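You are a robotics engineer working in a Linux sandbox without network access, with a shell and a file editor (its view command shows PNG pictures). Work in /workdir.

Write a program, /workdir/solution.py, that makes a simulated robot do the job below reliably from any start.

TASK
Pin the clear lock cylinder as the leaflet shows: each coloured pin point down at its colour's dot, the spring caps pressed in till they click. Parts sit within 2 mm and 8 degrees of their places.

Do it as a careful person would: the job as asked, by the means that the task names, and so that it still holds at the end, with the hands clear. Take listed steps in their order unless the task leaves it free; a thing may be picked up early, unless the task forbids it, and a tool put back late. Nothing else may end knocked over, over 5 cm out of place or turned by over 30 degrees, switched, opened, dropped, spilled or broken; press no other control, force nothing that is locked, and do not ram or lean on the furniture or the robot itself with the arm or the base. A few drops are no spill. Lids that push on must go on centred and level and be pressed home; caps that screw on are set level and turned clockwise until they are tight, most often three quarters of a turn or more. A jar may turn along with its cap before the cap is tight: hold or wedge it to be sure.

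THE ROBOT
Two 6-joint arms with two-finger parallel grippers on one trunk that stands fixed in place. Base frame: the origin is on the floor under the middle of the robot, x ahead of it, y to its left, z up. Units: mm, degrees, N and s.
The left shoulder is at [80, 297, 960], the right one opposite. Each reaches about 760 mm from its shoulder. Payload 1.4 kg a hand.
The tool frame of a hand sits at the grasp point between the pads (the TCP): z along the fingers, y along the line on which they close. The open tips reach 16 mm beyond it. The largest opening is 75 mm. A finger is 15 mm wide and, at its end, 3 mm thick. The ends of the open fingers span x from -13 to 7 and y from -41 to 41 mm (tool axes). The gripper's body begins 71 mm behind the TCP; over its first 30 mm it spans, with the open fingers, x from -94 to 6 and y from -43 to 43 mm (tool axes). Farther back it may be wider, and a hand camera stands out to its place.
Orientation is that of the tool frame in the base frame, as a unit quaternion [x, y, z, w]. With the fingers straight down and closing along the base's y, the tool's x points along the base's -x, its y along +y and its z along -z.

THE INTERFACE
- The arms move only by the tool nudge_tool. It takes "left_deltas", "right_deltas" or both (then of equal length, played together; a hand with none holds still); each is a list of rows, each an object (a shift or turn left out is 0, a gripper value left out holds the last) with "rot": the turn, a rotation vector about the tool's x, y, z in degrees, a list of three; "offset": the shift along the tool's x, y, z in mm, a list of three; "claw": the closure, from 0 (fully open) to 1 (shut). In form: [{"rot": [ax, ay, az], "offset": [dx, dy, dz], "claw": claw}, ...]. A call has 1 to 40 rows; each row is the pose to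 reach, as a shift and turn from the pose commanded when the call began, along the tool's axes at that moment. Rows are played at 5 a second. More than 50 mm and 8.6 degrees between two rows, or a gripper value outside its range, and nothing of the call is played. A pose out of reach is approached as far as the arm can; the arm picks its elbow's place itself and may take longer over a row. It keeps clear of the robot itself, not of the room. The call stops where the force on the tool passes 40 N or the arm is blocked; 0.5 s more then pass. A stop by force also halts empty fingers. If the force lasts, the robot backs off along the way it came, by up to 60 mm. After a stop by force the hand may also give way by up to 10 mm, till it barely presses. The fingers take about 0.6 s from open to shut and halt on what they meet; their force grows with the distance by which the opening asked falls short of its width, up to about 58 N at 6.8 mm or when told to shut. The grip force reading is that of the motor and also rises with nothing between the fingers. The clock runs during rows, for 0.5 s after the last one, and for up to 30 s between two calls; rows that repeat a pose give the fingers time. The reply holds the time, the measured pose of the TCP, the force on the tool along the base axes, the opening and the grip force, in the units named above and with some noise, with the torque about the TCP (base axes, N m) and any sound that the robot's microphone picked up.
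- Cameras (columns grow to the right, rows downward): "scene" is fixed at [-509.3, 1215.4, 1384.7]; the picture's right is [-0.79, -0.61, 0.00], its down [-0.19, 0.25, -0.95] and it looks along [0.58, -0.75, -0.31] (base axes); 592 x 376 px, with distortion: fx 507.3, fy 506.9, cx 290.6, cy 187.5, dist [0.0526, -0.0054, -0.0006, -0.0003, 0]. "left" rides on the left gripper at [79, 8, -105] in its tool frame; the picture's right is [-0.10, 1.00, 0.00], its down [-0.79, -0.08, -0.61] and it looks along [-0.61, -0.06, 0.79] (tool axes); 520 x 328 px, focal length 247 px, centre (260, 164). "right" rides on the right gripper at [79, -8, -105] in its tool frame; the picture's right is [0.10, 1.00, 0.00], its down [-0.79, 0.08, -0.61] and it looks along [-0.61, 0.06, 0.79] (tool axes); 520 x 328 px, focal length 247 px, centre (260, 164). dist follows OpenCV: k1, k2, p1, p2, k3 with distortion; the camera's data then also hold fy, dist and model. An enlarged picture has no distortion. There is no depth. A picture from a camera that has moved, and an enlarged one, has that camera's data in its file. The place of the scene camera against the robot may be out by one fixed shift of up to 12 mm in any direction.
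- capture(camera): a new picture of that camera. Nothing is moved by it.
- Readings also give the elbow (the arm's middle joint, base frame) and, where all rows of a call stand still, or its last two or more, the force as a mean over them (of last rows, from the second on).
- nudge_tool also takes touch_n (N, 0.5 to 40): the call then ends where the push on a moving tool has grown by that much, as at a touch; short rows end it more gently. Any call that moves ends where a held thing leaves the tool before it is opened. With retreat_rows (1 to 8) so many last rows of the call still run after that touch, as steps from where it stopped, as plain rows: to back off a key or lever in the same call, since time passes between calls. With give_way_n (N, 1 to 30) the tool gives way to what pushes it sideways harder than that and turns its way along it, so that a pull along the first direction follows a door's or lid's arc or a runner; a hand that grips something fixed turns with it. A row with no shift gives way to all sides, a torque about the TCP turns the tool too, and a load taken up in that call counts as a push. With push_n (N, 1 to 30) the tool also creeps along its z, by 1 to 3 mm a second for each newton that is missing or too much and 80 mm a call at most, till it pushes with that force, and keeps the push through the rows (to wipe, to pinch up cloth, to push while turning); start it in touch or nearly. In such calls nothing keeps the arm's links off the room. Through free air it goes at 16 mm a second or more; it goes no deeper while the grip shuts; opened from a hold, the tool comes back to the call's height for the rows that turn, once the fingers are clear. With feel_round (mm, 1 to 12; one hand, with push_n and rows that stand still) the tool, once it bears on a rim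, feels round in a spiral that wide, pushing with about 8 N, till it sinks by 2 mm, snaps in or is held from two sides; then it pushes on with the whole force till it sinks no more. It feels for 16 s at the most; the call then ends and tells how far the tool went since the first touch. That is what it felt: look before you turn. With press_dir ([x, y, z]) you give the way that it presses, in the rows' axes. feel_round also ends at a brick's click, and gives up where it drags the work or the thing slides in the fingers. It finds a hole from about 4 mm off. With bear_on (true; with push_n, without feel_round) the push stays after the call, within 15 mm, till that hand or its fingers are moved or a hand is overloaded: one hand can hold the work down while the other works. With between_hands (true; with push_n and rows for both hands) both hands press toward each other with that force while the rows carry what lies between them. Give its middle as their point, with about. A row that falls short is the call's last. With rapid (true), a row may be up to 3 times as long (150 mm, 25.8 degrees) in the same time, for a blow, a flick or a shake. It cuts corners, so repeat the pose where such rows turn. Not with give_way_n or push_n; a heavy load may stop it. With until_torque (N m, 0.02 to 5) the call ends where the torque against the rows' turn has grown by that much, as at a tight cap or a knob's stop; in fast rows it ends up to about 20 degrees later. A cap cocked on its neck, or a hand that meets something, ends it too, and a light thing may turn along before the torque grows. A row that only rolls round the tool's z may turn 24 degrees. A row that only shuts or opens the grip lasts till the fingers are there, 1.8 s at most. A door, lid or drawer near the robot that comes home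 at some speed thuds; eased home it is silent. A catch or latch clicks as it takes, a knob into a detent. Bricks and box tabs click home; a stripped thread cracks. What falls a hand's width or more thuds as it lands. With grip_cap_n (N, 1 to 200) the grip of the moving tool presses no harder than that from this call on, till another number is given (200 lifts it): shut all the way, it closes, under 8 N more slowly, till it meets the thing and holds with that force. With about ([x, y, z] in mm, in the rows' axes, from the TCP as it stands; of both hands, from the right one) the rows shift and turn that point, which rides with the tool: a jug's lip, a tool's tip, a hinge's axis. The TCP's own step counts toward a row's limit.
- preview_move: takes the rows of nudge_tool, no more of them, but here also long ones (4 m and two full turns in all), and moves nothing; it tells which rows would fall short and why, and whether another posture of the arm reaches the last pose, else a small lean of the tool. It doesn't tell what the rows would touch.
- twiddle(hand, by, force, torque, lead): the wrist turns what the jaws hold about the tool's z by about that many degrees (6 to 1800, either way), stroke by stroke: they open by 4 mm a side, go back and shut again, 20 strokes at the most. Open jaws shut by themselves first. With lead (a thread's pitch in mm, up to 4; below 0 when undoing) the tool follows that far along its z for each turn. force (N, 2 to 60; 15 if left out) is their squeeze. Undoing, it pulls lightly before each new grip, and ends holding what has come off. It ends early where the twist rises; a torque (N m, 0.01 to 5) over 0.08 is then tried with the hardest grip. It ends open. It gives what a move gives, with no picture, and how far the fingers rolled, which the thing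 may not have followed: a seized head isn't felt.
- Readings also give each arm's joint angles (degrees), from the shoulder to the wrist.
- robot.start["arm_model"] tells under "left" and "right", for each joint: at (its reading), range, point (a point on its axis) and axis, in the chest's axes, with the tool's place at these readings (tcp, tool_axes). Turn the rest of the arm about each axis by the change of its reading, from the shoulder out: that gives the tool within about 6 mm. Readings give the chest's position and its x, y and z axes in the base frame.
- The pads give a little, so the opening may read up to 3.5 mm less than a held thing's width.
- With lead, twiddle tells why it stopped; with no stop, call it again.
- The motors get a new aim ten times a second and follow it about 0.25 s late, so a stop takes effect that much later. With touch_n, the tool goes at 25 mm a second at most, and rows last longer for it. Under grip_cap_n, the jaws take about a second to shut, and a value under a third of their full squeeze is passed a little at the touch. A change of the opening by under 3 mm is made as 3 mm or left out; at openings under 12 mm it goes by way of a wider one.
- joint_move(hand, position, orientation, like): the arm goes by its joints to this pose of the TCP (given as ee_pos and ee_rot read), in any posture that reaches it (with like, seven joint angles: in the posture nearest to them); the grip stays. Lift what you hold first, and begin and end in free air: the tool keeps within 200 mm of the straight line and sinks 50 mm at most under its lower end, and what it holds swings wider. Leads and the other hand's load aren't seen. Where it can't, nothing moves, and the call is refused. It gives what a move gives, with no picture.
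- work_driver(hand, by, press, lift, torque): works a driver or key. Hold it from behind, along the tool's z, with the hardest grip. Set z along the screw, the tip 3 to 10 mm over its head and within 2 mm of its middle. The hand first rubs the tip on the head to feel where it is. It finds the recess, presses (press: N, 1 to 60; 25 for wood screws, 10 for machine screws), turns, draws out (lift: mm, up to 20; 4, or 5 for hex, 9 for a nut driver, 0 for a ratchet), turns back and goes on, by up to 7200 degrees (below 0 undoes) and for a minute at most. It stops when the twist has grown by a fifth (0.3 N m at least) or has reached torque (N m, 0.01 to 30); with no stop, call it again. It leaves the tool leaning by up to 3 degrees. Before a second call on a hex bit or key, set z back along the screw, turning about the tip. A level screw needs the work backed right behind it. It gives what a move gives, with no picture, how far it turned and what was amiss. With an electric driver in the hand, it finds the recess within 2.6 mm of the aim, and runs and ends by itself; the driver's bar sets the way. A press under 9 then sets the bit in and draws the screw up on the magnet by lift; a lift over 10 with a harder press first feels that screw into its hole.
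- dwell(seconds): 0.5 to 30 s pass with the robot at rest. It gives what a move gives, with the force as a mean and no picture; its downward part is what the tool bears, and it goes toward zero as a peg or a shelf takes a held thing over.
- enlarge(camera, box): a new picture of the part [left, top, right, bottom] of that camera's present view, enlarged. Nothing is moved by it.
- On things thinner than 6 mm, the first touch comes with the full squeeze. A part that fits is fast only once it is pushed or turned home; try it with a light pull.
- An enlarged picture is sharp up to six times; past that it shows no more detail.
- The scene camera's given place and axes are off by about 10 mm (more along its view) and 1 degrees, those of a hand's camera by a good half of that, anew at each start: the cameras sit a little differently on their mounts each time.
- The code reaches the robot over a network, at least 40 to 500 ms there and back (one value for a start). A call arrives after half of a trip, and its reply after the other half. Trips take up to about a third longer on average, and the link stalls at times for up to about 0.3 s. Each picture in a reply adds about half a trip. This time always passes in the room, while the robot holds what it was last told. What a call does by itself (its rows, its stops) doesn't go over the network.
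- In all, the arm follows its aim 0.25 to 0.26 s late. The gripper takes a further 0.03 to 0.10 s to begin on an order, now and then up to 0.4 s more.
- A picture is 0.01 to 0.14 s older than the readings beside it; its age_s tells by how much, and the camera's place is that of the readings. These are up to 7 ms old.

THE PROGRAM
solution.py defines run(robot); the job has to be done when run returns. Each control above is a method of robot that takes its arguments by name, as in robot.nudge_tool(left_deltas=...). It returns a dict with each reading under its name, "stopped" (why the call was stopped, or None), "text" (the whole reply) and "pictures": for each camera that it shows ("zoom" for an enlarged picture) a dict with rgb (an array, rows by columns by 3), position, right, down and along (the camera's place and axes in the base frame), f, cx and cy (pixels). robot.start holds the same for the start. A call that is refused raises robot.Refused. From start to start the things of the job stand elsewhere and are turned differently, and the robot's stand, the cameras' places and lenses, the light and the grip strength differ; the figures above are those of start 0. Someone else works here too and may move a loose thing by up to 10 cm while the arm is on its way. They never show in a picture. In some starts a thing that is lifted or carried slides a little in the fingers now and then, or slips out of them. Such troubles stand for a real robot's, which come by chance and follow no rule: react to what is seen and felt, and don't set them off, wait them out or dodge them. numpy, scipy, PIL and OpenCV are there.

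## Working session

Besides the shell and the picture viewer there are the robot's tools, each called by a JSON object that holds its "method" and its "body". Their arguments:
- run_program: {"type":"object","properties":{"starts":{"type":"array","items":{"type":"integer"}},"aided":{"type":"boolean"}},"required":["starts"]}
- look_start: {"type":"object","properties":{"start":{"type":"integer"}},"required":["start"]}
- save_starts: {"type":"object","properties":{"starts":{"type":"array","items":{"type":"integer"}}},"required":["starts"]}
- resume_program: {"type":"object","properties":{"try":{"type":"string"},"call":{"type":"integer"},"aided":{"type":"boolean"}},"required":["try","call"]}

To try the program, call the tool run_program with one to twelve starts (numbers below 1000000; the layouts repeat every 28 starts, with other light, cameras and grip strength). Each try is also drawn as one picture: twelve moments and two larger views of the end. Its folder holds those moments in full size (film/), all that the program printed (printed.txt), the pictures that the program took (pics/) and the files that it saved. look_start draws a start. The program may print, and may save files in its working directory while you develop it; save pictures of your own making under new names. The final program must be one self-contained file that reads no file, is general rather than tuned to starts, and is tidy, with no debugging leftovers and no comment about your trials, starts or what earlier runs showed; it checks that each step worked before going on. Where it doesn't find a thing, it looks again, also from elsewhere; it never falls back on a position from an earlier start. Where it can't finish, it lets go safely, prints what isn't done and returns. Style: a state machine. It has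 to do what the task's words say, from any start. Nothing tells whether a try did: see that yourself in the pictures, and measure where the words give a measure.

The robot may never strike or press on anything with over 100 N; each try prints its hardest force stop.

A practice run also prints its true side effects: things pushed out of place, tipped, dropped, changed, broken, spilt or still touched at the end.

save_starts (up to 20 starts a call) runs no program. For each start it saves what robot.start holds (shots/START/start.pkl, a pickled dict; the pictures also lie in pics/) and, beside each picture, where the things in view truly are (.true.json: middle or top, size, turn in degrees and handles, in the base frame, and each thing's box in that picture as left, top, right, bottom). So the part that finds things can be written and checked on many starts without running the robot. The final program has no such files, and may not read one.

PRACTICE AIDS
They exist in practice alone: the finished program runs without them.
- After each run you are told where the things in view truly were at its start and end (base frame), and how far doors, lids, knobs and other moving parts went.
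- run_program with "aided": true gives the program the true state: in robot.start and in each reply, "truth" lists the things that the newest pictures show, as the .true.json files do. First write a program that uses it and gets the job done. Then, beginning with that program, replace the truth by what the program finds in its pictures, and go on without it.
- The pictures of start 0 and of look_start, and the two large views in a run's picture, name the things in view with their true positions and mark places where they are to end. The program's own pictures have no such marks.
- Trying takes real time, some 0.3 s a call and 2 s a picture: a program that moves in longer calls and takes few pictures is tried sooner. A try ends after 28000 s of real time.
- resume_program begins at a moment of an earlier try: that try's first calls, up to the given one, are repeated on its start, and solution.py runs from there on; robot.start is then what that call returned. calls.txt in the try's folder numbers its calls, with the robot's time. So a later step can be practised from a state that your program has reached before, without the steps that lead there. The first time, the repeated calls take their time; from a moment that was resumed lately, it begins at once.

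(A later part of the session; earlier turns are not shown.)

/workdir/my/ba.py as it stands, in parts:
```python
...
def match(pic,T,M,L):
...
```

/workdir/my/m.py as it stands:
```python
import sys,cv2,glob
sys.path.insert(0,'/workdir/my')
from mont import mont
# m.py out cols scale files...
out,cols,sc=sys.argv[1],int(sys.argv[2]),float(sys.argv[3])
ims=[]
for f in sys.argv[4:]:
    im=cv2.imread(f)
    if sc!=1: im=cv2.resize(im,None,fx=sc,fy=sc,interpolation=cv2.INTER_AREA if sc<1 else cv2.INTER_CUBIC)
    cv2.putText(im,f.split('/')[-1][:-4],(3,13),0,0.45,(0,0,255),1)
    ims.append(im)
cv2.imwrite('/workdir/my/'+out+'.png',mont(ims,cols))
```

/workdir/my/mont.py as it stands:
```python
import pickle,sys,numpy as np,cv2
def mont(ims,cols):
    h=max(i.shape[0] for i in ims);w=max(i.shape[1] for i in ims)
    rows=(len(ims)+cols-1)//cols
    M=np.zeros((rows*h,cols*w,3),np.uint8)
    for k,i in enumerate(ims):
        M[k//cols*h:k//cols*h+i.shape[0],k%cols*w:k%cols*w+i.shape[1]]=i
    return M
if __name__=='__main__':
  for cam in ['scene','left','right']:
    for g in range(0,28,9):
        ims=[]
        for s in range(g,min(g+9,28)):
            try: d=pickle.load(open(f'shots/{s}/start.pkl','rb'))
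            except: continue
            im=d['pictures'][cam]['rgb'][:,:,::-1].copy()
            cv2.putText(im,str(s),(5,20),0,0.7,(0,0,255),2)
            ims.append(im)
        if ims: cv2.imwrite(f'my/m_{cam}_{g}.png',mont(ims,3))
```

{"method": "run_program", "body": {"starts": [12,13,2,8]}}

```text
start 12: the program ran to its end; ended at 464 s after 285 calls; force stops 0; side effects: none; picture: runs/030_start12/film.png
truly, at the start (base frame, mm): cylinder core middle [425.0, -316.0, 773.0], turned 89.0 degrees; giant key middle [532.0, -181.0, 780.0], turned -90.0 degrees; green key pin middle [293.0, 167.0, 763.0], turned -12.0 degrees; driver pin middle [437.0, 311.0, 761.0], turned 60.0 degrees; purple key pin middle [390.0, 185.0, 768.0], turned -90.0 degrees; driver pin middle [507.0, 248.0, 761.0], turned 123.0 degrees; orange key pin middle [403.0, 363.0, 754.0], turned -76.0 degrees; driver pin middle [494.0, 170.0, 761.0], turned -42.0 degrees; red key pin middle [333.0, 371.0, 750.0], turned -26.0 degrees; driver pin middle [557.0, 272.0, 761.0], turned -125.0 degrees; yellow key pin middle [361.0, 233.0, 762.0], turned -165.0 degrees; driver pin middle [581.0, 202.0, 761.0], turned 20.0 degrees; blue key pin middle [413.0, 256.0, 766.0], turned -113.0 degrees; driver pin middle [533.0, 185.0, 761.0], turned -90.0 degrees; spring cap middle [360.0, 152.0, 758.0], turned 24.0 degrees; spring cap middle [328.0, 76.0, 771.0], turned -90.0 degrees
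truly, at the end (base frame, mm): cylinder core middle [445.0, 32.0, 798.0], turned -90.0 degrees; giant key middle [445.0, 0.0, 793.0], turned -90.0 degrees; green key pin middle [293.0, 167.0, 763.0], turned -12.0 degrees; driver pin middle [437.0, 311.0, 761.0], turned 60.0 degrees; purple key pin middle [390.0, 185.0, 768.0], turned -90.0 degrees; driver pin middle [507.0, 248.0, 761.0], turned 123.0 degrees; orange key pin middle [403.0, 363.0, 754.0], turned -76.0 degrees; driver pin middle [494.0, 170.0, 761.0], turned -42.0 degrees; red key pin middle [333.0, 371.0, 750.0], turned -26.0 degrees; driver pin middle [557.0, 272.0, 761.0], turned -125.0 degrees; driver pin middle [581.0, 202.0, 761.0], turned 20.0 degrees; driver pin middle [533.0, 185.0, 761.0], turned -90.0 degrees; spring cap middle [360.0, 152.0, 758.0], turned 24.0 degrees; spring cap middle [328.0, 76.0, 771.0], turned -90.0 degrees; spring cap middle [296.0, 32.0, 758.0], turned -174.0 degrees; spring cap middle [328.0, -8.0, 771.0], turned -90.0 degrees

start 13: the program ran to its end; ended at 1259 s after 778 calls; force stops 0; side effects: none; picture: runs/030_start13/film.png
truly, at the start (base frame, mm): cylinder core middle [395.0, -304.0, 780.0], turned -90.0 degrees; giant key middle [582.0, -281.0, 780.0], turned -90.0 degrees; green key pin middle [382.0, 85.0, 763.0], turned -90.0 degrees; driver pin middle [489.0, 179.0, 761.0], turned -143.0 degrees; purple key pin middle [438.0, 55.0, 768.0], turned 83.0 degrees; driver pin middle [525.0, 140.0, 761.0], turned -90.0 degrees; orange key pin middle [474.0, 226.0, 765.0], turned 48.0 degrees; driver pin middle [498.0, 102.0, 761.0], turned -30.0 degrees; red key pin middle [382.0, 214.0, 760.0], turned -99.0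 degrees; driver pin middle [609.0, 238.0, 761.0], turned -63.0 degrees; yellow key pin middle [382.0, 140.0, 762.0], turned -90.0 degrees; driver pin middle [583.0, 140.0, 761.0], turned -90.0 degrees; blue key pin middle [440.0, 140.0, 766.0], turned -90.0 degrees; driver pin middle [601.0, 81.0, 761.0], turned 71.0 degrees; spring cap middle [312.0, 81.0, 747.0], turned 108.0 degrees; spring cap middle [378.0, -24.0, 771.0], turned -90.0 degrees
truly, at the end (base frame, mm): cylinder core middle [494.0, -69.0, 798.0], turned -90.0 degrees; giant key middle [495.0, -101.0, 793.0], turned -90.0 degrees; green key pin middle [495.0, -15.0, 810.0], turned -109.0 degrees; driver pin middle [494.0, -15.0, 833.0], turned -163.0 degrees; purple key pin middle [495.0, -32.0, 806.0], turned 75.0 degrees; driver pin middle [495.0, -87.0, 833.0], turned -109.0 degrees; orange key pin middle [494.0, -51.0, 809.0], turned 17.0 degrees; driver pin middle [494.0, -51.0, 833.0], turned -39.0 degrees; red key pin middle [494.0, -69.0, 813.0], turned -138.0 degrees; driver pin middle [494.0, -32.0, 833.0], turned -92.0 degrees; yellow key pin middle [495.0, -87.0, 812.0], turned -120.0 degrees; driver pin middle [494.0, -106.0, 833.0], turned -77.0 degrees; blue key pin middle [494.0, -105.0, 807.0], turned -107.0 degrees; driver pin middle [495.0, -69.0, 833.0], turned 40.0 degrees; spring cap middle [312.0, 81.0, 747.0], turned 108.0 degrees; spring cap middle [378.0, -24.0, 771.0], turned -90.0 degrees

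start 2: the program ran to its end; ended at 1471 s after 708 calls; force stops 0; side effects: none; picture: runs/030_start2/film.png
truly, at the start (base frame, mm): cylinder core middle [423.0, -226.0, 775.0], turned 178.0 degrees; giant key middle [632.0, -131.0, 780.0], turned -90.0 degrees; green key pin middle [424.0, 204.0, 763.0], turned 0.0 degrees; driver pin middle [547.0, 328.0, 761.0], turned -47.0 degrees; purple key pin middle [481.0, 195.0, 768.0], turned -157.0 degrees; driver pin middle [543.0, 260.0, 761.0], turned 58.0 degrees; orange key pin middle [451.0, 422.0, 754.0], turned -92.0 degrees; driver pin middle [540.0, 216.0, 761.0], turned -22.0 degrees; red key pin middle [432.0, 345.0, 760.0], turned -90.0 degrees; driver pin middle [603.0, 342.0, 761.0], turned -42.0 degrees; yellow key pin middle [432.0, 290.0, 762.0], turned -90.0 degrees; driver pin middle [676.0, 271.0, 761.0], turned -107.0 degrees; blue key pin middle [516.0, 305.0, 766.0], turned 177.0 degrees; driver pin middle [592.0, 214.0, 761.0], turned 38.0 degrees; spring cap middle [376.0, 160.0, 747.0], turned 173.0 degrees; spring cap middle [428.0, 126.0, 771.0], turned -90.0 degrees
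truly, at the end (base frame, mm): cylinder core middle [545.0, 82.0, 798.0], turned -90.0 degrees; giant key middle [546.0, 50.0, 793.0], turned -90.0 degrees; green key pin middle [545.0, 136.0, 810.0], turned -28.0 degrees; driver pin middle [545.0, 63.0, 833.0], turned -74.0 degrees; purple key pin middle [545.0, 118.0, 806.0], turned -164.0 degrees; driver pin middle [545.0, 117.0, 833.0], turned 36.0 degrees; orange key pin middle [545.0, 100.0, 809.0], turned -135.0 degrees; driver pin middle [545.0, 46.0, 833.0], turned -33.0 degrees; red key pin middle [545.0, 82.0, 813.0], turned -123.0 degrees; driver pin middle [545.0, 136.0, 833.0], turned -71.0 degrees; yellow key pin middle [545.0, 63.0, 812.0], turned -112.0 degrees; driver pin middle [545.0, 81.0, 833.0], turned -129.0 degrees; blue key pin middle [545.0, 46.0, 807.0], turned 135.0 degrees; driver pin middle [545.0, 99.0, 833.0], turned 23.0 degrees; spring cap middle [545.0, 63.0, 863.0], turned -164.0 degrees; spring cap middle [545.0, 135.0, 863.0], turned -80.0 degrees

start 8: the program ran to its end; ended at 1038 s after 644 calls; force stops 0; side effects: none; picture: runs/030_start8/film.png
truly, at the start (base frame, mm): cylinder core middle [514.0, -345.0, 777.0], turned 73.0 degrees; giant key middle [582.0, -281.0, 780.0], turned -90.0 degrees; green key pin middle [349.0, 35.0, 763.0], turned 52.0 degrees; driver pin middle [506.0, 190.0, 761.0], turned 109.0 degrees; purple key pin middle [477.0, 106.0, 768.0], turned -77.0 degrees; driver pin middle [496.0, 152.0, 761.0], turned -147.0 degrees; orange key pin middle [432.0, 262.0, 754.0], turned -12.0 degrees; driver pin middle [521.0, 66.0, 761.0], turned -32.0 degrees; red key pin middle [386.0, 214.0, 760.0], turned -163.0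 degrees; driver pin middle [584.0, 262.0, 750.0], turned 99.0 degrees; yellow key pin middle [412.0, 157.0, 762.0], turned -179.0 degrees; driver pin middle [562.0, 124.0, 761.0], turned -20.0 degrees; blue key pin middle [440.0, 140.0, 766.0], turned -90.0 degrees; driver pin middle [631.0, 93.0, 761.0], turned 168.0 degrees; spring cap middle [378.0, 18.0, 771.0], turned -90.0 degrees; spring cap middle [308.0, -65.0, 747.0], turned 44.0 degrees
truly, at the end (base frame, mm): cylinder core middle [495.0, -68.0, 798.0], turned -90.0 degrees; giant key middle [495.0, -100.0, 793.0], turned -90.0 degrees; green key pin middle [495.0, -15.0, 810.0], turned 39.0 degrees; driver pin middle [495.0, -69.0, 833.0], turned 78.0 degrees; purple key pin middle [495.0, -32.0, 806.0], turned -87.0 degrees; driver pin middle [495.0, -33.0, 833.0], turned -165.0 degrees; orange key pin middle [495.0, -51.0, 809.0], turned -43.0 degrees; driver pin middle [495.0, -105.0, 833.0], turned -42.0 degrees; red key pin middle [495.0, -68.0, 813.0], turned 178.0 degrees; driver pin middle [495.0, -14.0, 833.0], turned 73.0 degrees; yellow key pin middle [495.0, -86.0, 812.0], turned 166.0 degrees; driver pin middle [494.0, -86.0, 833.0], turned -45.0 degrees; blue key pin middle [495.0, -104.0, 807.0], turned -116.0 degrees; driver pin middle [495.0, -51.0, 833.0], turned 157.0 degrees; spring cap middle [495.0, -14.0, 863.0], turned -100.0 degrees; spring cap middle [495.0, -68.0, 863.0], turned -41.0 degrees
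```

```bash
cd /workdir; cat > my/s.sh <<'E'
#!/bin/bash
for d in /workdir/runs/$1_start*; do echo "== $(basename $d) $(tail -1 $d/out.txt)"; awk '/^#[0-9]+/{n=$1} /Setback|Not done|pinned|STOP|REFUSED|Error|heard: [^s]/{print n, substr($0,1,150)}' $d/out.txt; done
E
chmod +x my/s.sh; my/s.sh 030
```

```text
== 030_start12 calls 285 real 514 cpu 56
#231 #231 STOP None ["left hand out of reach, approached as far as the arm can: row 5 (row 5: the arm would meet the robot's body; short by 5.0 mm and 0.0 
#233 #233 STOP None ["left hand out of reach, approached as far as the arm can: row 1 (row 1: the arm would meet the robot's body; short by 8.0 mm and 1.0 
#235 Setback: the fingers missed the green
#241 #241 STOP None ["left hand out of reach, approached as far as the arm can: row 4 (row 4: the arm would meet the robot's body; short by 5.0 mm and 0.0 
#243 #243 STOP None ["left hand out of reach, approached as far as the arm can: row 1 (row 1: the arm would meet the robot's body; short by 9.0 mm and 0.0 
#245 Setback: the fingers missed the green
#251 #251 STOP None ["left hand out of reach, approached as far as the arm can: row 5 (row 5: the arm would meet the robot's body; short by 7.0 mm and 0.0 
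#253 #253 STOP None ["left hand out of reach, approached as far as the arm can: row 1 (row 1: the arm would meet the robot's body; short by 11.0 mm and 1.0
#255 Setback: the fingers missed the green
#261 #261 STOP None ["left hand out of reach, approached as far as the arm can: row 4 (row 4: the arm would meet the robot's body; short by 4.0 mm and 0.0 
#263 #263 STOP None ["left hand out of reach, approached as far as the arm can: row 1 (row 1: the arm would meet the robot's body; short by 9.0 mm and 1.0 
#265 Setback: the fingers missed the green
#271 #271 STOP None ["left hand out of reach, approached as far as the arm can: row 4 (row 4: the arm would meet the robot's body; short by 5.0 mm and 0.0 
#273 #273 STOP None ["left hand out of reach, approached as far as the arm can: row 1 (row 1: the arm would meet the robot's body; short by 7.0 mm and 0.0 
#275 Setback: the fingers missed the green
#281 #281 STOP None ["left hand out of reach, approached as far as the arm can: row 4 (row 4: the arm would meet the robot's body; short by 4.0 mm and 0.0 
#283 #283 STOP None ["left hand out of reach, approached as far as the arm can: row 1 (row 1: the arm would meet the robot's body; short by 7.0 mm and 1.0 
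#285 Setback: the fingers missed the green
#285 Not done: chamber 1 lacks its key pin; chamber 2 lacks its key pin; chamber 3 lacks its key pin; chamber 4 lacks its key pin; chamber 5 lacks its driv
== 030_start13 calls 778 real 1526 cpu 87
#604 Setback: the cap does not go into its chamber
#614 Setback: the cap lies otherwise than was thought
#728 Setback: a cap did not click
#745 Setback: a cap did not click
#762 Setback: a cap did not click
#778 Setback: a cap did not click
#778 Not done: chamber 1 lacks its spring cap; chamber 2 lacks its spring cap; chamber 3 lacks its spring cap; chamber 4 lacks its spring cap; chamber 5 la
== 030_start2 calls 708 real 1533 cpu 158
#446 Setback: the fingers missed the cap
#451 Setback: the cap is not where it was seen
#651 Setback: the cap is not where it was seen
#707 The cylinder is pinned.
== 030_start8 calls 644 real 1121 cpu 101
#643 The cylinder is pinned.
```

```bash
cd /workdir; cat > my/o.sh <<'E'
#!/bin/bash
# o.sh run from to [width]
awk -v a=$2 -v b=$3 '/^#[0-9]+/{n=substr($1,2)+0} n>=a&&n<=b' /workdir/runs/$1/out.txt | cut -c1-${4:-170} | sed 's/  */ /g'
E
chmod +x my/o.sh; my/o.sh 030_start12 225 235 220; my/o.sh 030_start13 520 570 | grep -v trim; my/o.sh 030_start13 700 730
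```

```text
#225 glide tip [ -6.1 -3.2 120.8] [ 0.2 -0.2] F [2.1, -2.2, 1.1] gap 10.4
#226 grip pad [ -3.8 -5.4 144.2] F [2.4, -1.1, 0.1] gap 22.4
#227 glide pad [ -4.3 -5.3 166.8] miss [ 0.6 -0.1 2.5 0. 0. 0. ] F [-0.2, 0.1, -1.1] gap 22.4
#227 == choose t=404
#227 PLAN green(-157.0,167.1,23.6 h-145 t0) left chamber 0 cost 1.9 0.8 0.01 w 12 22 z [ 0.42 0. -0.91] [-31. 5. 152. -5. 2. -5.]
#227 == approach t=404
#230 loc left OK 0.85 [ 0.8 -0.2 -0.3] lock [-0.1 0.4 0.1]
#230 fit 0.65 green(-156.9,166.9,23.7 h-141 t0) d [ 0.1 -0.2 0.1] [-0. -0. -0.]
#230 discord [0.04]
#230 == grasp t=408
#231 STOP None ["left hand out of reach, approached as far as the arm can: row 5 (row 5: the arm would meet the robot's body; short by 5.0 mm and 0.0 degrees)"]
#232 glide pad [-155.2 168.3 47.5] miss [ 0.1 -2.4 -16.7 -0.1 0.1 -0.1] F [0.1, -0.6, 0.1] gap 22.4
#233 STOP None ["left hand out of reach, approached as far as the arm can: row 1 (row 1: the arm would meet the robot's body; short by 8.0 mm and 1.0 degrees)"]
#234 trim pad [-154.1 167.6 47.3] miss [ -0.9 -1.7 -16.4 -0. 0.3 -0.1] F [0.9, -0.1, -0.6] gap 22.4
#235 grip pad [-154.2 167.5 47.2] F [0.4, 1.1, 1.1] gap 0.0
Setback: the fingers missed the green
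#235 == recover t=414
#520 loc right OK 0.78 [-0. 0.1 -0.1] lock [-0.5 -0.3 0.1]
#521 fit 0.48 cap(-8.5,-6.5,153.9 h-148 t7) d [1.6 0.9 0.9] [ 0.1 -7.7 0.3]
#521 fit 0.43 cap(-9.2,-7.0,154.0 h-146 t8) d [0.9 0.5 1. ] [ 0.5 -9.3 0.3]
#521 == carry t=881
#524 loc right OK 0.93 [-0.1 0.1 -0.1] lock [-0.4 -0.2 0. ]
#525 fit 0.39 cap(-7.9,-5.7,159.1 h127 t0) d [0. 0.6 0.7] [-0.2 -0.8 0.3]
#525 fit 0.49 cap(-12.7,-9.3,158.0 h28 t18) d [-4.8 -3. -0.4] [ 0.2 18.2 -1.1]
#528 loc right OK 0.82 [ 0.1 -0. 0.4] lock [-0.3 -0.1 0. ]
#529 fit 0.49 cap(-4.7,-2.3,161.5 h-144 t7) d [2.8 1.8 1.4] [ 0.5 -7.7 0.3]
#529 fit 0.46 cap(-0.9,-0.4,162.9 h-157 t16) d [6.5 3.7 2.8] [ -2.4 -16.6 0.7]
#532 loc right OK 0.73 [-0.1 0.2 -0.1] lock [-0.4 -0.2 0.1]
#533 fit 0.47 cap(-7.5,-8.5,156.6 h-30 t2) d [-0.4 0. -0.1] [ 1.8 0.2 -0.1]
#533 fit 0.51 cap(-5.4,-7.3,157.2 h-142 t9) d [1.7 1.2 0.5] [ 1.1 -10.4 0.6]
#533 == drop_in t=889
#534 glide tip [ -8.2 -7.5 131.4] [0.7 0.3] F [0.3, -0.3, 1.3] gap 14.2
#537 glide tip [ -4.8 -5.3 131.4] [-0.6 -0.3] F [-0.1, -0.2, 1.8] gap 14.2
#538 lean tip [ -4.7 -5.1 131.4] [-0.7 -0.3] F [-0.4, -1.2, 3.6] gap 14.2
#539 lean tip [ -4.4 -5.9 131.4] [-0.7 -0.2] F [-1.1, -1.9, 2.0] gap 14.2
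#540 glide tip [ -5.4 -6.5 131.8] [-0.4 -0. ] F [0.6, -0.2, -1.9] gap 14.2
#541 glide tip [-10.6 -6.7 134.5] [0.6 0.2] F [1.1, -0.1, -1.9] gap 14.2
#543 loc right OK 0.73 [0.1 0.1 0.2] lock [-0.5 -0.2 0.1]
#544 fit 0.46 cap(-10.4,-6.5,153.1 h-1 t0) d [-0. 0. -0.] [ 0.3 0. -0. ]
#544 fit 0.45 cap(-10.4,-6.6,153.0 h7 t1) d [-0. -0. -0.] [ 0.5 0.9 -0.2]
#545 glide tip [ -9.8 -7.6 132.2] [0.6 0.3] F [0.6, 0.0, 0.5] gap 14.2
#549 glide tip [ -6.5 -4.4 131.4] [-0.7 -0.6] F [0.2, 1.1, 1.8] gap 14.2
#550 lean tip [ -6.3 -3.8 132. ] [-0.7 -0.7] F [-0.7, 0.3, 1.3] gap 14.2
#551 lean tip [ -6. -4.6 132. ] [-0.7 -0.6] F [0.2, 0.3, 0.4] gap 14.2
#552 glide tip [ -7.6 -6. 132.6] [-0.2 -0.3] F [-0.3, 0.7, -2.0] gap 14.2
#553 glide tip [-11. -9.2 134.7] [0.7 0.5] F [-1.6, 0.3, -2.1] gap 14.2
#555 loc right OK 0.79 [ 0.4 -0.1 0.6] lock [-0.6 -0.2 0.1]
#556 fit 0.49 cap(-10.3,-9.1,153.8 h50 t0) d [0.1 0. 0. ] [-0.1 -0. 0. ]
#556 fit 0.49 cap(-10.3,-9.1,153.8 h33 t0) d [ 0.1 -0. 0. ] [ 0.1 -0. -0.1]
#557 glide tip [ -7.8 -6.2 132.1] [0.5 0.2] F [-1.2, -1.0, 0.1] gap 14.2
#561 glide tip [ -3.2 -4.2 131.4] [-0.6 -0.3] F [-0.3, -0.4, 2.6] gap 14.2
#562 lean tip [ -3. -4. 131.7] [-0.7 -0.4] F [0.0, -0.3, 3.0] gap 14.2
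#563 lean tip [ -3. -4.2 131.6] [-0.7 -0.2] F [-0.4, -0.4, 2.3] gap 14.2
#564 glide tip [ -3.9 -4.9 131.9] [-0.4 0. ] F [0.8, 0.1, -0.8] gap 14.2
#565 glide tip [ -7.9 -7.4 135.3] [0.6 0.3] F [0.1, 0.3, -2.2] gap 14.2
#567 loc right OK 0.75 [-0. -0.1 -0.2] lock [-0.5 -0.3 0.2]
#568 fit 0.48 cap(-7.7,-7.4,153.5 h16 t0) d [0. 0. 0.] [ 0.1 -0.1 -0. ]
#568 fit 0.44 cap(-7.7,-7.4,153.5 h8 t1) d [0. 0. 0.] [ 0.4 0.5 -0.1]
#569 glide tip [ -8.6 -6.1 131.7] [0.7 0.1] F [-0.9, -0.4, 1.7] gap 14.2
#700 lean tip [ -5.3 -4.4 130.8] [-0.4 -0.3] F [-1.4, -0.3, 2.1] gap 14.2
#701 glide tip [ -6.6 -5.5 131. ] [-0. -0.1] F [0.3, 1.3, -1.4] gap 14.2
#702 glide tip [-10. -8.2 134.3] [0.8 0.6] F [-0.1, -0.5, -2.4] gap 14.2
#704 loc right OK 0.91 [-0.1 0.2 -0.1] lock [-0.4 -0.2 0. ]
#705 fit 0.48 cap(-9.9,-7.9,152.5 h7 t1) d [-0.1 -0.1 -0.1] [ 0.5 0.1 -0.1]
#705 fit 0.51 cap(-10.1,-8.0,152.6 h4 t0) d [-0.3 -0.2 0. ] [ 0.4 -0.2 -0.1]
#706 glide tip [-10.9 -8.5 132.7] [0.5 0.4] F [1.4, 1.1, -0.4] gap 14.2
#708 trim tip [ -9.6 -7. 133.4] [0.2 0.1] F [-0.4, -0.2, 0.1] gap 14.2
#709 glide tip [-10. -7. 129.9] [0.1 0.1] F [-2.8, -0.7, 4.7] gap 14.2
#710 lean tip [-10.2 -6.7 130. ] [0.2 0. ] F [-1.2, -1.0, 3.7] gap 14.2
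#711 lean tip [-18.9 -12.5 114.2] [2.3 1.3] F [0.1, -1.0, 0.1] gap 14.2
#712 glide tip [-16.2 -10.1 114.5] [2. 0.6] F [-3.3, -1.1, 1.3] gap 14.2
#713 grip pad [-14.7 -10.5 148.7] F [-0.6, -0.5, 0.8] gap 26.2
#714 glide pad [-15.5 -11.8 171.2] miss [ 0.8 1.3 2.5 0.3 -0.4 0.2] F [0.4, 0.5, -1.8] gap 26.2
#714 == press t=1164
#717 loc right OK 0.89 [-0.3 -0.3 -0. ] lock [-0.2 0.1 -0. ]
#718 glide pad [ -5. -6.2 148.5] miss [ 0.7 1. 1.3 0.3 -0.3 0. ] F [0.8, 1.2, 0.8] gap 0.0
#718 trim pad [ -5. -6.2 148.5] miss [ 0.7 1. 0.3 0.3 -0.3 0. ] F [0.8, 1.2, 0.8] gap 0.0
#719 glide pad [ -5. -5.9 145.5] miss [ 0.7 0.7 -0.6 0.1 -0. -0. ] F [2.0, 0.7, 0.5] gap 0.0
#720 lean pad [-10.8 -8.4 134.4] F [0.3, -0.3, 3.1] gap 0.0
#721 lean pad [-10.8 -8.3 134.2] F [-1.9, -0.7, 6.4] gap 0.0
#722 lean pad [-10.4 -7.7 134.2] F [-1.8, -1.6, 10.0] gap 0.0
#723 lean pad [-10.5 -7.5 134.3] F [-0.3, 0.5, 15.9] gap 0.0
#724 lean pad [-10.3 -7.3 134.6] F [1.7, 0.9, 20.2] gap 0.0
#725 lean pad [-11.6 -7.5 133.1] F [1.6, -0.7, 23.3] gap 0.0
#726 lean pad [-11.5 -7.2 132.7] F [0.3, -0.8, 26.9] gap 0.0
#727 lean pad [-11.2 -7.1 134.2] F [4.4, 1.5, 2.9] gap 0.0
#728 glide pad [ -4.6 -5.9 164.6] miss [ 0.3 0.7 1.3 0.1 0. -0. ] F [-3.5, -2.2, -1.0] gap 0.0
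Setback: a cap did not click
#728 == recover t=1186
#729 grip pad [ -5.3 -6. 164.1] F [-3.8, -1.9, -1.5] gap 10.0
#730 == press t=1189
```

```bash
cd /workdir; ls runs/030_start13/d_* | tail -22 | tr '\n' ' '; python3 my/m.py a 3 0.8 $(ls runs/030_start13/d_*cap* | head -12)
```

```text
runs/030_start13/d_510_hand_cap.jpg runs/030_start13/d_521_hand_cap.jpg runs/030_start13/d_525_hand_cap.jpg runs/030_start13/d_529_hand_cap.jpg runs/030_start13/d_533_hand_cap.jpg runs/030_start13/d_544_hand_cap.jpg runs/030_start13/d_556_hand_cap.jpg runs/030_start13/d_568_hand_cap.jpg runs/030_start13/d_580_hand_cap.jpg runs/030_start13/d_592_hand_cap.jpg runs/030_start13/d_604_hand_cap.jpg runs/030_start13/d_607_hand_cap.jpg runs/030_start13/d_614_pre_cap.jpg runs/030_start13/d_619_pre_cap.jpg runs/030_start13/d_631_hand_cap.jpg runs/030_start13/d_643_hand_cap.jpg runs/030_start13/d_655_hand_cap.jpg runs/030_start13/d_659_hand_cap.jpg runs/030_start13/d_671_hand_cap.jpg runs/030_start13/d_681_hand_cap.jpg runs/030_start13/d_693_hand_cap.jpg runs/030_start13/d_705_hand_cap.jpg 
```

View /workdir/my/a.png

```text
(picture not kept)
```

```bash
cd /workdir; cat > my/st.py <<'E'
import sys,re,glob
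for d in sorted(sum((glob.glob('/workdir/runs/%s*'%a) for a in sys.argv[1:]),[])):
    out=[];state=None;cur=None
    for l in open(d+'/out.txt'):
        m=re.match(r'#(\d+) == (\w+)',l)
        if m:
            state=m[2]
            if state in('drop_in','slide_in') and cur is not None: cur.append(' @%s:'%m[1])
            if state=='press' and cur is not None: cur.append(' P')
            continue
        m=re.match(r'#\d+ PLAN (\w+)\((.*?)\) (\w+) (\w+).* z \[(.*?)\]',l)
        if m:
            import numpy as np
            z=[float(x) for x in m[5].split()];cur=['%s%s%s%d'%(m[1][:3],'>' if m[4]=='mat' else '',m[3][0].upper(),round(np.degrees(np.arctan2(z[0],-z[2]))))];out.append(cur)
        if cur is None: continue
        if state in('drop_in','slide_in','press'):
            if ' trim ' in l: cur.append('t')
            if ' lean ' in l: cur.append('~')
        if 'Setback' in l: cur.append('!')
    print(d.split('/')[-1],' | '.join(''.join(c) for c in out))
E
python3 my/st.py 030; my/o.sh 030_start13 427 452;  my/o.sh 030_start2 436 452; my/o.sh 030_start2 632 652
```

```text
030_start12 corR13 @119:t~ | keyR0 @157:t~~~~t~~ | yelL15 @201:t~ | bluL25 @220:t~ | greL25! | greL25! | greL25! | greL25! | greL25! | greL25!
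030_start13 corR-13 @117:t~ | keyR43 @151:t~ | redR35 @185:t~ | bluR30 @204:t~~ | greR25 @222:t~ | purR25 @241:t~ | yelR20 @264:t~ | oraL35 @286:t | driL30 @308:t~ | driL30 @329:t~ | driR30 @354:t~ | driL35 @375:t~ | driL35 @394:t~ | driL40 @414:t~ | capR75 @439:t~~ @459:t~~ @475:t~~t~~t~~t~~ @533:t~~t~~t~~t~~t~~t~~! | capR80! | capR75 @631:t~~t~~ @659:t~~t~~t~~t~~t~~ Pt~~~~~~~~! Pt~~~~~~~~! Pt~~~~~~~~! Pt~~~~~~~~!
030_start2 corR0 @120:t~~~~t~ | keyR43 @164:t~ | bluL30 @196:t~ | yelL25 @219:t | redL25 @238:t~ | purL25 @259:t~ | greL25 @278:t~ | oraL25 @299:t~ | driL20 @322:t | driL20 @341:t | driL25 @364:t~ | driL35 @382:t~ | driL25 @403:t | driL35 @422:t | capR85! | capR85! | capL25 @483:t~ Pt~~~ | capL30 @513:t Pt~~~~ | capL25 @543:t~ Pt~~~ | capL-55 @580:t~~ Pt~~~~ | capL85 @611:t~ Pt~~~ | cap>R90 | capR85! | capR85 @681:t Pt~~~~
030_start8 cor>R0 | corR0 @138:t~~~~t~~ | keyR43 @187:t~ | yelR25 @224:t~ | purR30 @244:t | bluR30 @263:t~ | redL30 @284:t~ | greL25 @301:t~ | oraL30 @320:t~ | driL25 @344:t~ | driL30 @361:t~ | driL35 @381:t~ | driL35 @399:t | driL35 @419:t~ | driL40 @437:t~ | capR80 @462:t Pt~~~~ | capR25 @495:t Pt~~~ | capR15 @527:t~ Pt~~~~ | capR15 @559:t~ Pt~~~~ | capR20 @589:t~ Pt~~~ | capR25 @618:t~ Pt~~~
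#427 loc left OK 0.78 [ 0.6 -0.3 0.4] lock [-0.2 0.3 0.4]
#427 == choose t=738
#427 PLAN cap(-198.6,-73.7,6.8 h109 t84) right chamber 5 cost 7.51 6.0 1.48 w 16 26 z [ 0.97 0. -0.26] [ 47. 28. 128. 26. -11. -60.]
#427 == approach t=738
#431 loc right OK 0.98 [-0.5 -0.1 -0.5] lock [-0.2 0.3 0.4]
#431 fit 0.48 cap(-198.3,-73.8,6.3 h109 t84) d [ 0.3 -0.1 -0.4] [-0.1 0.1 0. ]
#431 fit 0.43 cap(-198.4,-73.5,7.0 h109 t84) d [0.2 0.3 0.1] [ 0. 0.1 -0. ]
#431 discord [0.05]
#431 == grasp t=754
#432 glide pad [-204.7 -61.1 8.7] miss [ 1.4 1.2 0.5 0.4 -0.4 0.1] F [-1.4, -0.6, 1.1] gap 26.4
#433 trim pad [-204. -60.7 8.2] miss [ 0.7 0.8 1. 0.3 -0.2 0.1] F [0.0, -0.9, 0.7] gap 26.4
#434 grip pad [-203.9 -60.7 8.3] F [0.2, -1.3, 0.3] gap 14.2
#435 glide tip [-194.2 -91.3 34.5] [-19.4 53.6] F [-0.1, -0.4, -1.9] gap 14.2
#435 == carry t=761
#438 loc right OK 0.91 [0.4 0.4 1.9] lock [-0.1 0.3 0.3]
#439 fit 0.45 cap(-5.2,-4.2,161.6 h-147 t4) d [ 0.2 0.7 -0.2] [ 0.1 -4.3 0.1]
#439 fit 0.45 cap(1.3,0.2,165.6 h-140 t22) d [6.7 5.2 3.7] [ 3.4 -22.2 0.7]
#439 == drop_in t=768
#440 glide tip [ -8. -8.2 130. ] [0.6 0.2] F [-3.3, -0.7, -0.6] gap 14.2
#443 trim tip [ -6.9 -5.4 130.2] [0.1 0.2] F [0.6, 0.1, 0.2] gap 14.2
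#444 glide tip [ -5.5 -5.5 128.5] [-0. 0.1] F [0.0, -0.5, 1.5] gap 14.2
#445 lean tip [ -5.4 -5.1 128.5] [-0.3 -0. ] F [0.9, -0.1, 0.0] gap 14.2
#446 lean tip [ -5.3 -5.6 128.3] [-0.3 0. ] F [0.3, -0.4, 1.9] gap 14.2
#447 glide tip [ -6.4 -5.8 129.7] [-0. 0.1] F [0.3, -0.5, -3.0] gap 14.2
#448 glide tip [ -8.1 -7.7 135.3] [0.5 0.4] F [-0.2, -0.2, -2.1] gap 14.2
#450 loc right OK 0.7 [-0.1 0.3 0.2] lock [-0.2 0.3 0.2]
#451 fit 0.41 cap(-6.3,-6.2,154.8 h-154 t8) d [1.7 1. 0.9] [-0.6 -8.9 0. ]
#451 fit 0.5 cap(-2.3,-3.2,155.9 h8 t2) d [5.7 4. 2. ] [1. 1.8 0.1]
#451 == carry t=786
#437 loc right OK 0.81 [ 0.4 -0.8 0.3] lock [-0. 0.1 0.2]
#437 fit 0.51 cap(-154.5,-88.4,17.8 h77 t82) d [-0.5 -0.2 -0.1] [-1.5 -0.9 -0. ]
#437 fit 0.48 cap(-154.5,-88.5,17.9 h77 t83) d [-0.5 -0.4 -0. ] [-0.4 -1.1 -0. ]
#437 discord [0.01]
#437 == grasp t=880
#438 glide pad [-150.2 -75.4 31.4] miss [-1.7 0.8 -8.7 0.7 0.9 -0.3] F [-1.9, -0.6, 4.5] gap 26.3
#444 trim pad [-150.2 -75.3 30.4] miss [-1.7 0.8 -7.6 -0.5 1.9 -0.8] F [-2.2, 2.3, 6.0] gap 26.3
#445 glide pad [-150.3 -75.3 31.2] miss [ -1.6 0.8 -10.9 0.3 1.2 -0.4] F [-3.2, -1.9, 5.2] gap 26.3
#446 grip pad [-150.9 -76.4 26.1] F [-2.3, -1.7, 3.2] gap 0.0
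Setback: the fingers missed the cap
#446 == recover t=897
#447 grip pad [-152.6 -75.3 24.9] F [-2.0, -1.9, 2.4] gap 10.0
#448 == survey t=900
#448 LOOSE {} cap(-121.9,33.9,30.5 h76 t0) cap(-121.9,-7.9,30.1 h45 t0) cap(-121.9,76.2,30.5 h-58 t0) cap(-174.3,110.2,7.0 h-91 t84) cap(-154.5,-88.5,17.9 h77 t83) cap(-1
#448 == choose t=900
#448 PLAN cap(-154.5,-88.5,17.9 h77 t83) right chamber 5 cost 12.49 6.4 6.04 w 16 26 z [ 1. 0. -0.09] [ 50. 44. 94. 27. -15. -23.]
#448 == approach t=900
#451 loc right OK 0.8 [ 0.9 -0.8 0.2] lock [-0. 0.1 0.2]
#451 fit 0.3 cap(-154.7,-87.6,17.9 h90 t83) d [-0.1 1. -0. ] [-0.8 12.6 0. ]
#451 fit 0.23 cap(-156.0,-89.6,17.8 h79 t83) d [-1.5 -1.1 -0.1] [-0.3 2.3 0. ]
#451 fit 0.3 cap(-154.8,-86.2,18.2 h88 t86) d [-0.3 2.3 0.3] [ 3.1 11.5 -0. ]
#451 fit 0.3 cap(-154.5,-85.1,18.3 h90 t84) d [0. 3.4 0.3] [-0.1 13.5 0. ]
Setback: the cap is not where it was seen
#451 == recover t=907
#452 grip pad [-154. -76.7 49.6] F [-1.8, -1.4, 0.0] gap 35.9
#634 loc right OK 0.78 [ 0.5 -0.6 0.1] lock [-0.1 0.1 0. ]
#634 fit 0.64 cap(-147.8,-92.1,18.0 h68 t82) d [ 0.1 -0.1 -0.1] [-0.9 1.2 0. ]
#634 fit 0.58 cap(-147.8,-92.1,18.0 h68 t84) d [ 0.2 -0. -0. ] [-0. 1. 0.]
#634 discord [0.01]
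#634 == grasp t=1327
#635 glide pad [-151.1 -96.9 20.3] miss [ 1. -0.1 -0.2 0.1 -0.4 -0.3] F [-0.1, 0.3, 1.1] gap 20.0
#635 trim pad [-151.1 -96.9 20.3] miss [ 1. -0.1 -0.2 0.1 -0.4 -0.3] F [-0.1, 0.3, 1.1] gap 20.0
#636 glide pad [-152.5 -97.9 16.7] miss [ 2.5 0.9 1.6 0.3 -0.4 -0.1] F [-1.1, -0.5, 2.3] gap 20.0
#637 grip pad [-151.1 -97.7 16.8] F [-0.5, 1.6, 2.6] gap 9.6
#638 glide tip [-156.1 -109.8 43.2] [20.4 53.3] F [0.2, -0.5, -1.5] gap 9.6
#638 == carry t=1337
#640 loc right OK 0.95 [-0.3 -0.2 0.2] lock [-0.1 0.2 0. ]
#641 fit 0.68 cap(-96.3,-198.2,45.8 h29 t91) d [ 2.4 1.9 -0.3] [0.1 6.7 0.1]
#641 fit 0.65 cap(-95.9,-197.8,45.3 h29 t91) d [ 2.7 2.3 -0.8] [-0.4 6.5 0.3]
#643 loc right OK 0.93 [-0.2 -0. 0.3] lock [-0. 0.2 0. ]
#644 fit 0.63 cap(-98.2,-200.7,45.5 h29 t84) d [ 0.3 0.3 -0.4] [-0.2 -0.2 0. ]
#644 fit 0.58 cap(-98.1,-200.5,45.3 h29 t84) d [ 0.5 0.5 -0.6] [-0.5 -0.3 0. ]
#644 == lay_down t=1344
#645 glide tip [-113.5 -209.9 18.3] [49.9 27.7] F [-0.1, -0.1, 0.1] gap 9.6
#645 trim tip [-113.5 -209.9 18.3] [49.9 27.7] F [-0.1, -0.1, 0.1] gap 9.6
#646 glide tip [-114.3 -209.3 16.3] [49.7 28. ] F [0.5, -0.1, 3.5] gap 9.6
#647 grip pad [-107.5 -205.9 16.5] F [-0.4, -0.6, 0.5] gap 20.4
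#648 glide pad [-109.6 -206.5 44. ] miss [ 2.1 0.5 2.6 0.2 -0.3 -0.4] F [-0.7, 0.0, -1.5] gap 20.4
#648 == choose t=1354
#648 PLAN cap(-97.5,-199.2,18.0 h29 t84) right chamber 2 cost 6.16 4.4 1.76 w 16 26 z [ 1. 0. -0.09] [22. 52. 76. 46. 2. -3.]
#648 == approach t=1354
#651 loc right OK 0.95 [0.6 0.7 1. ] lock [0. 0.3 0. ]
#651 fit 0.15 cap(-96.7,-198.9,17.9 h32 t82) d [ 0.8 0.2 -0. ] [-3.2 -1.7 -0. ]
#651 fit 0.13 cap(-100.7,-196.6,17.8 h29 t84) d [-3.2 2.5 -0.2] [-0. 0.3 0. ]
#651 fit 0.15 cap(-101.0,-201.5,16.2 h30 t92) d [-3.5 -2.4 -1.7] [-1.4 8.2 0. ]
#651 fit 0.1 cap(-101.3,-196.8,17.7 h29 t84) d [-3.8 2.4 -0.2] [-0.1 -0. 0. ]
Setback: the cap is not where it was seen
#651 == recover t=1356
#652 grip pad [ -84.8 -191.9 48.9] F [-0.3, -0.7, 0.7] gap 36.6
```

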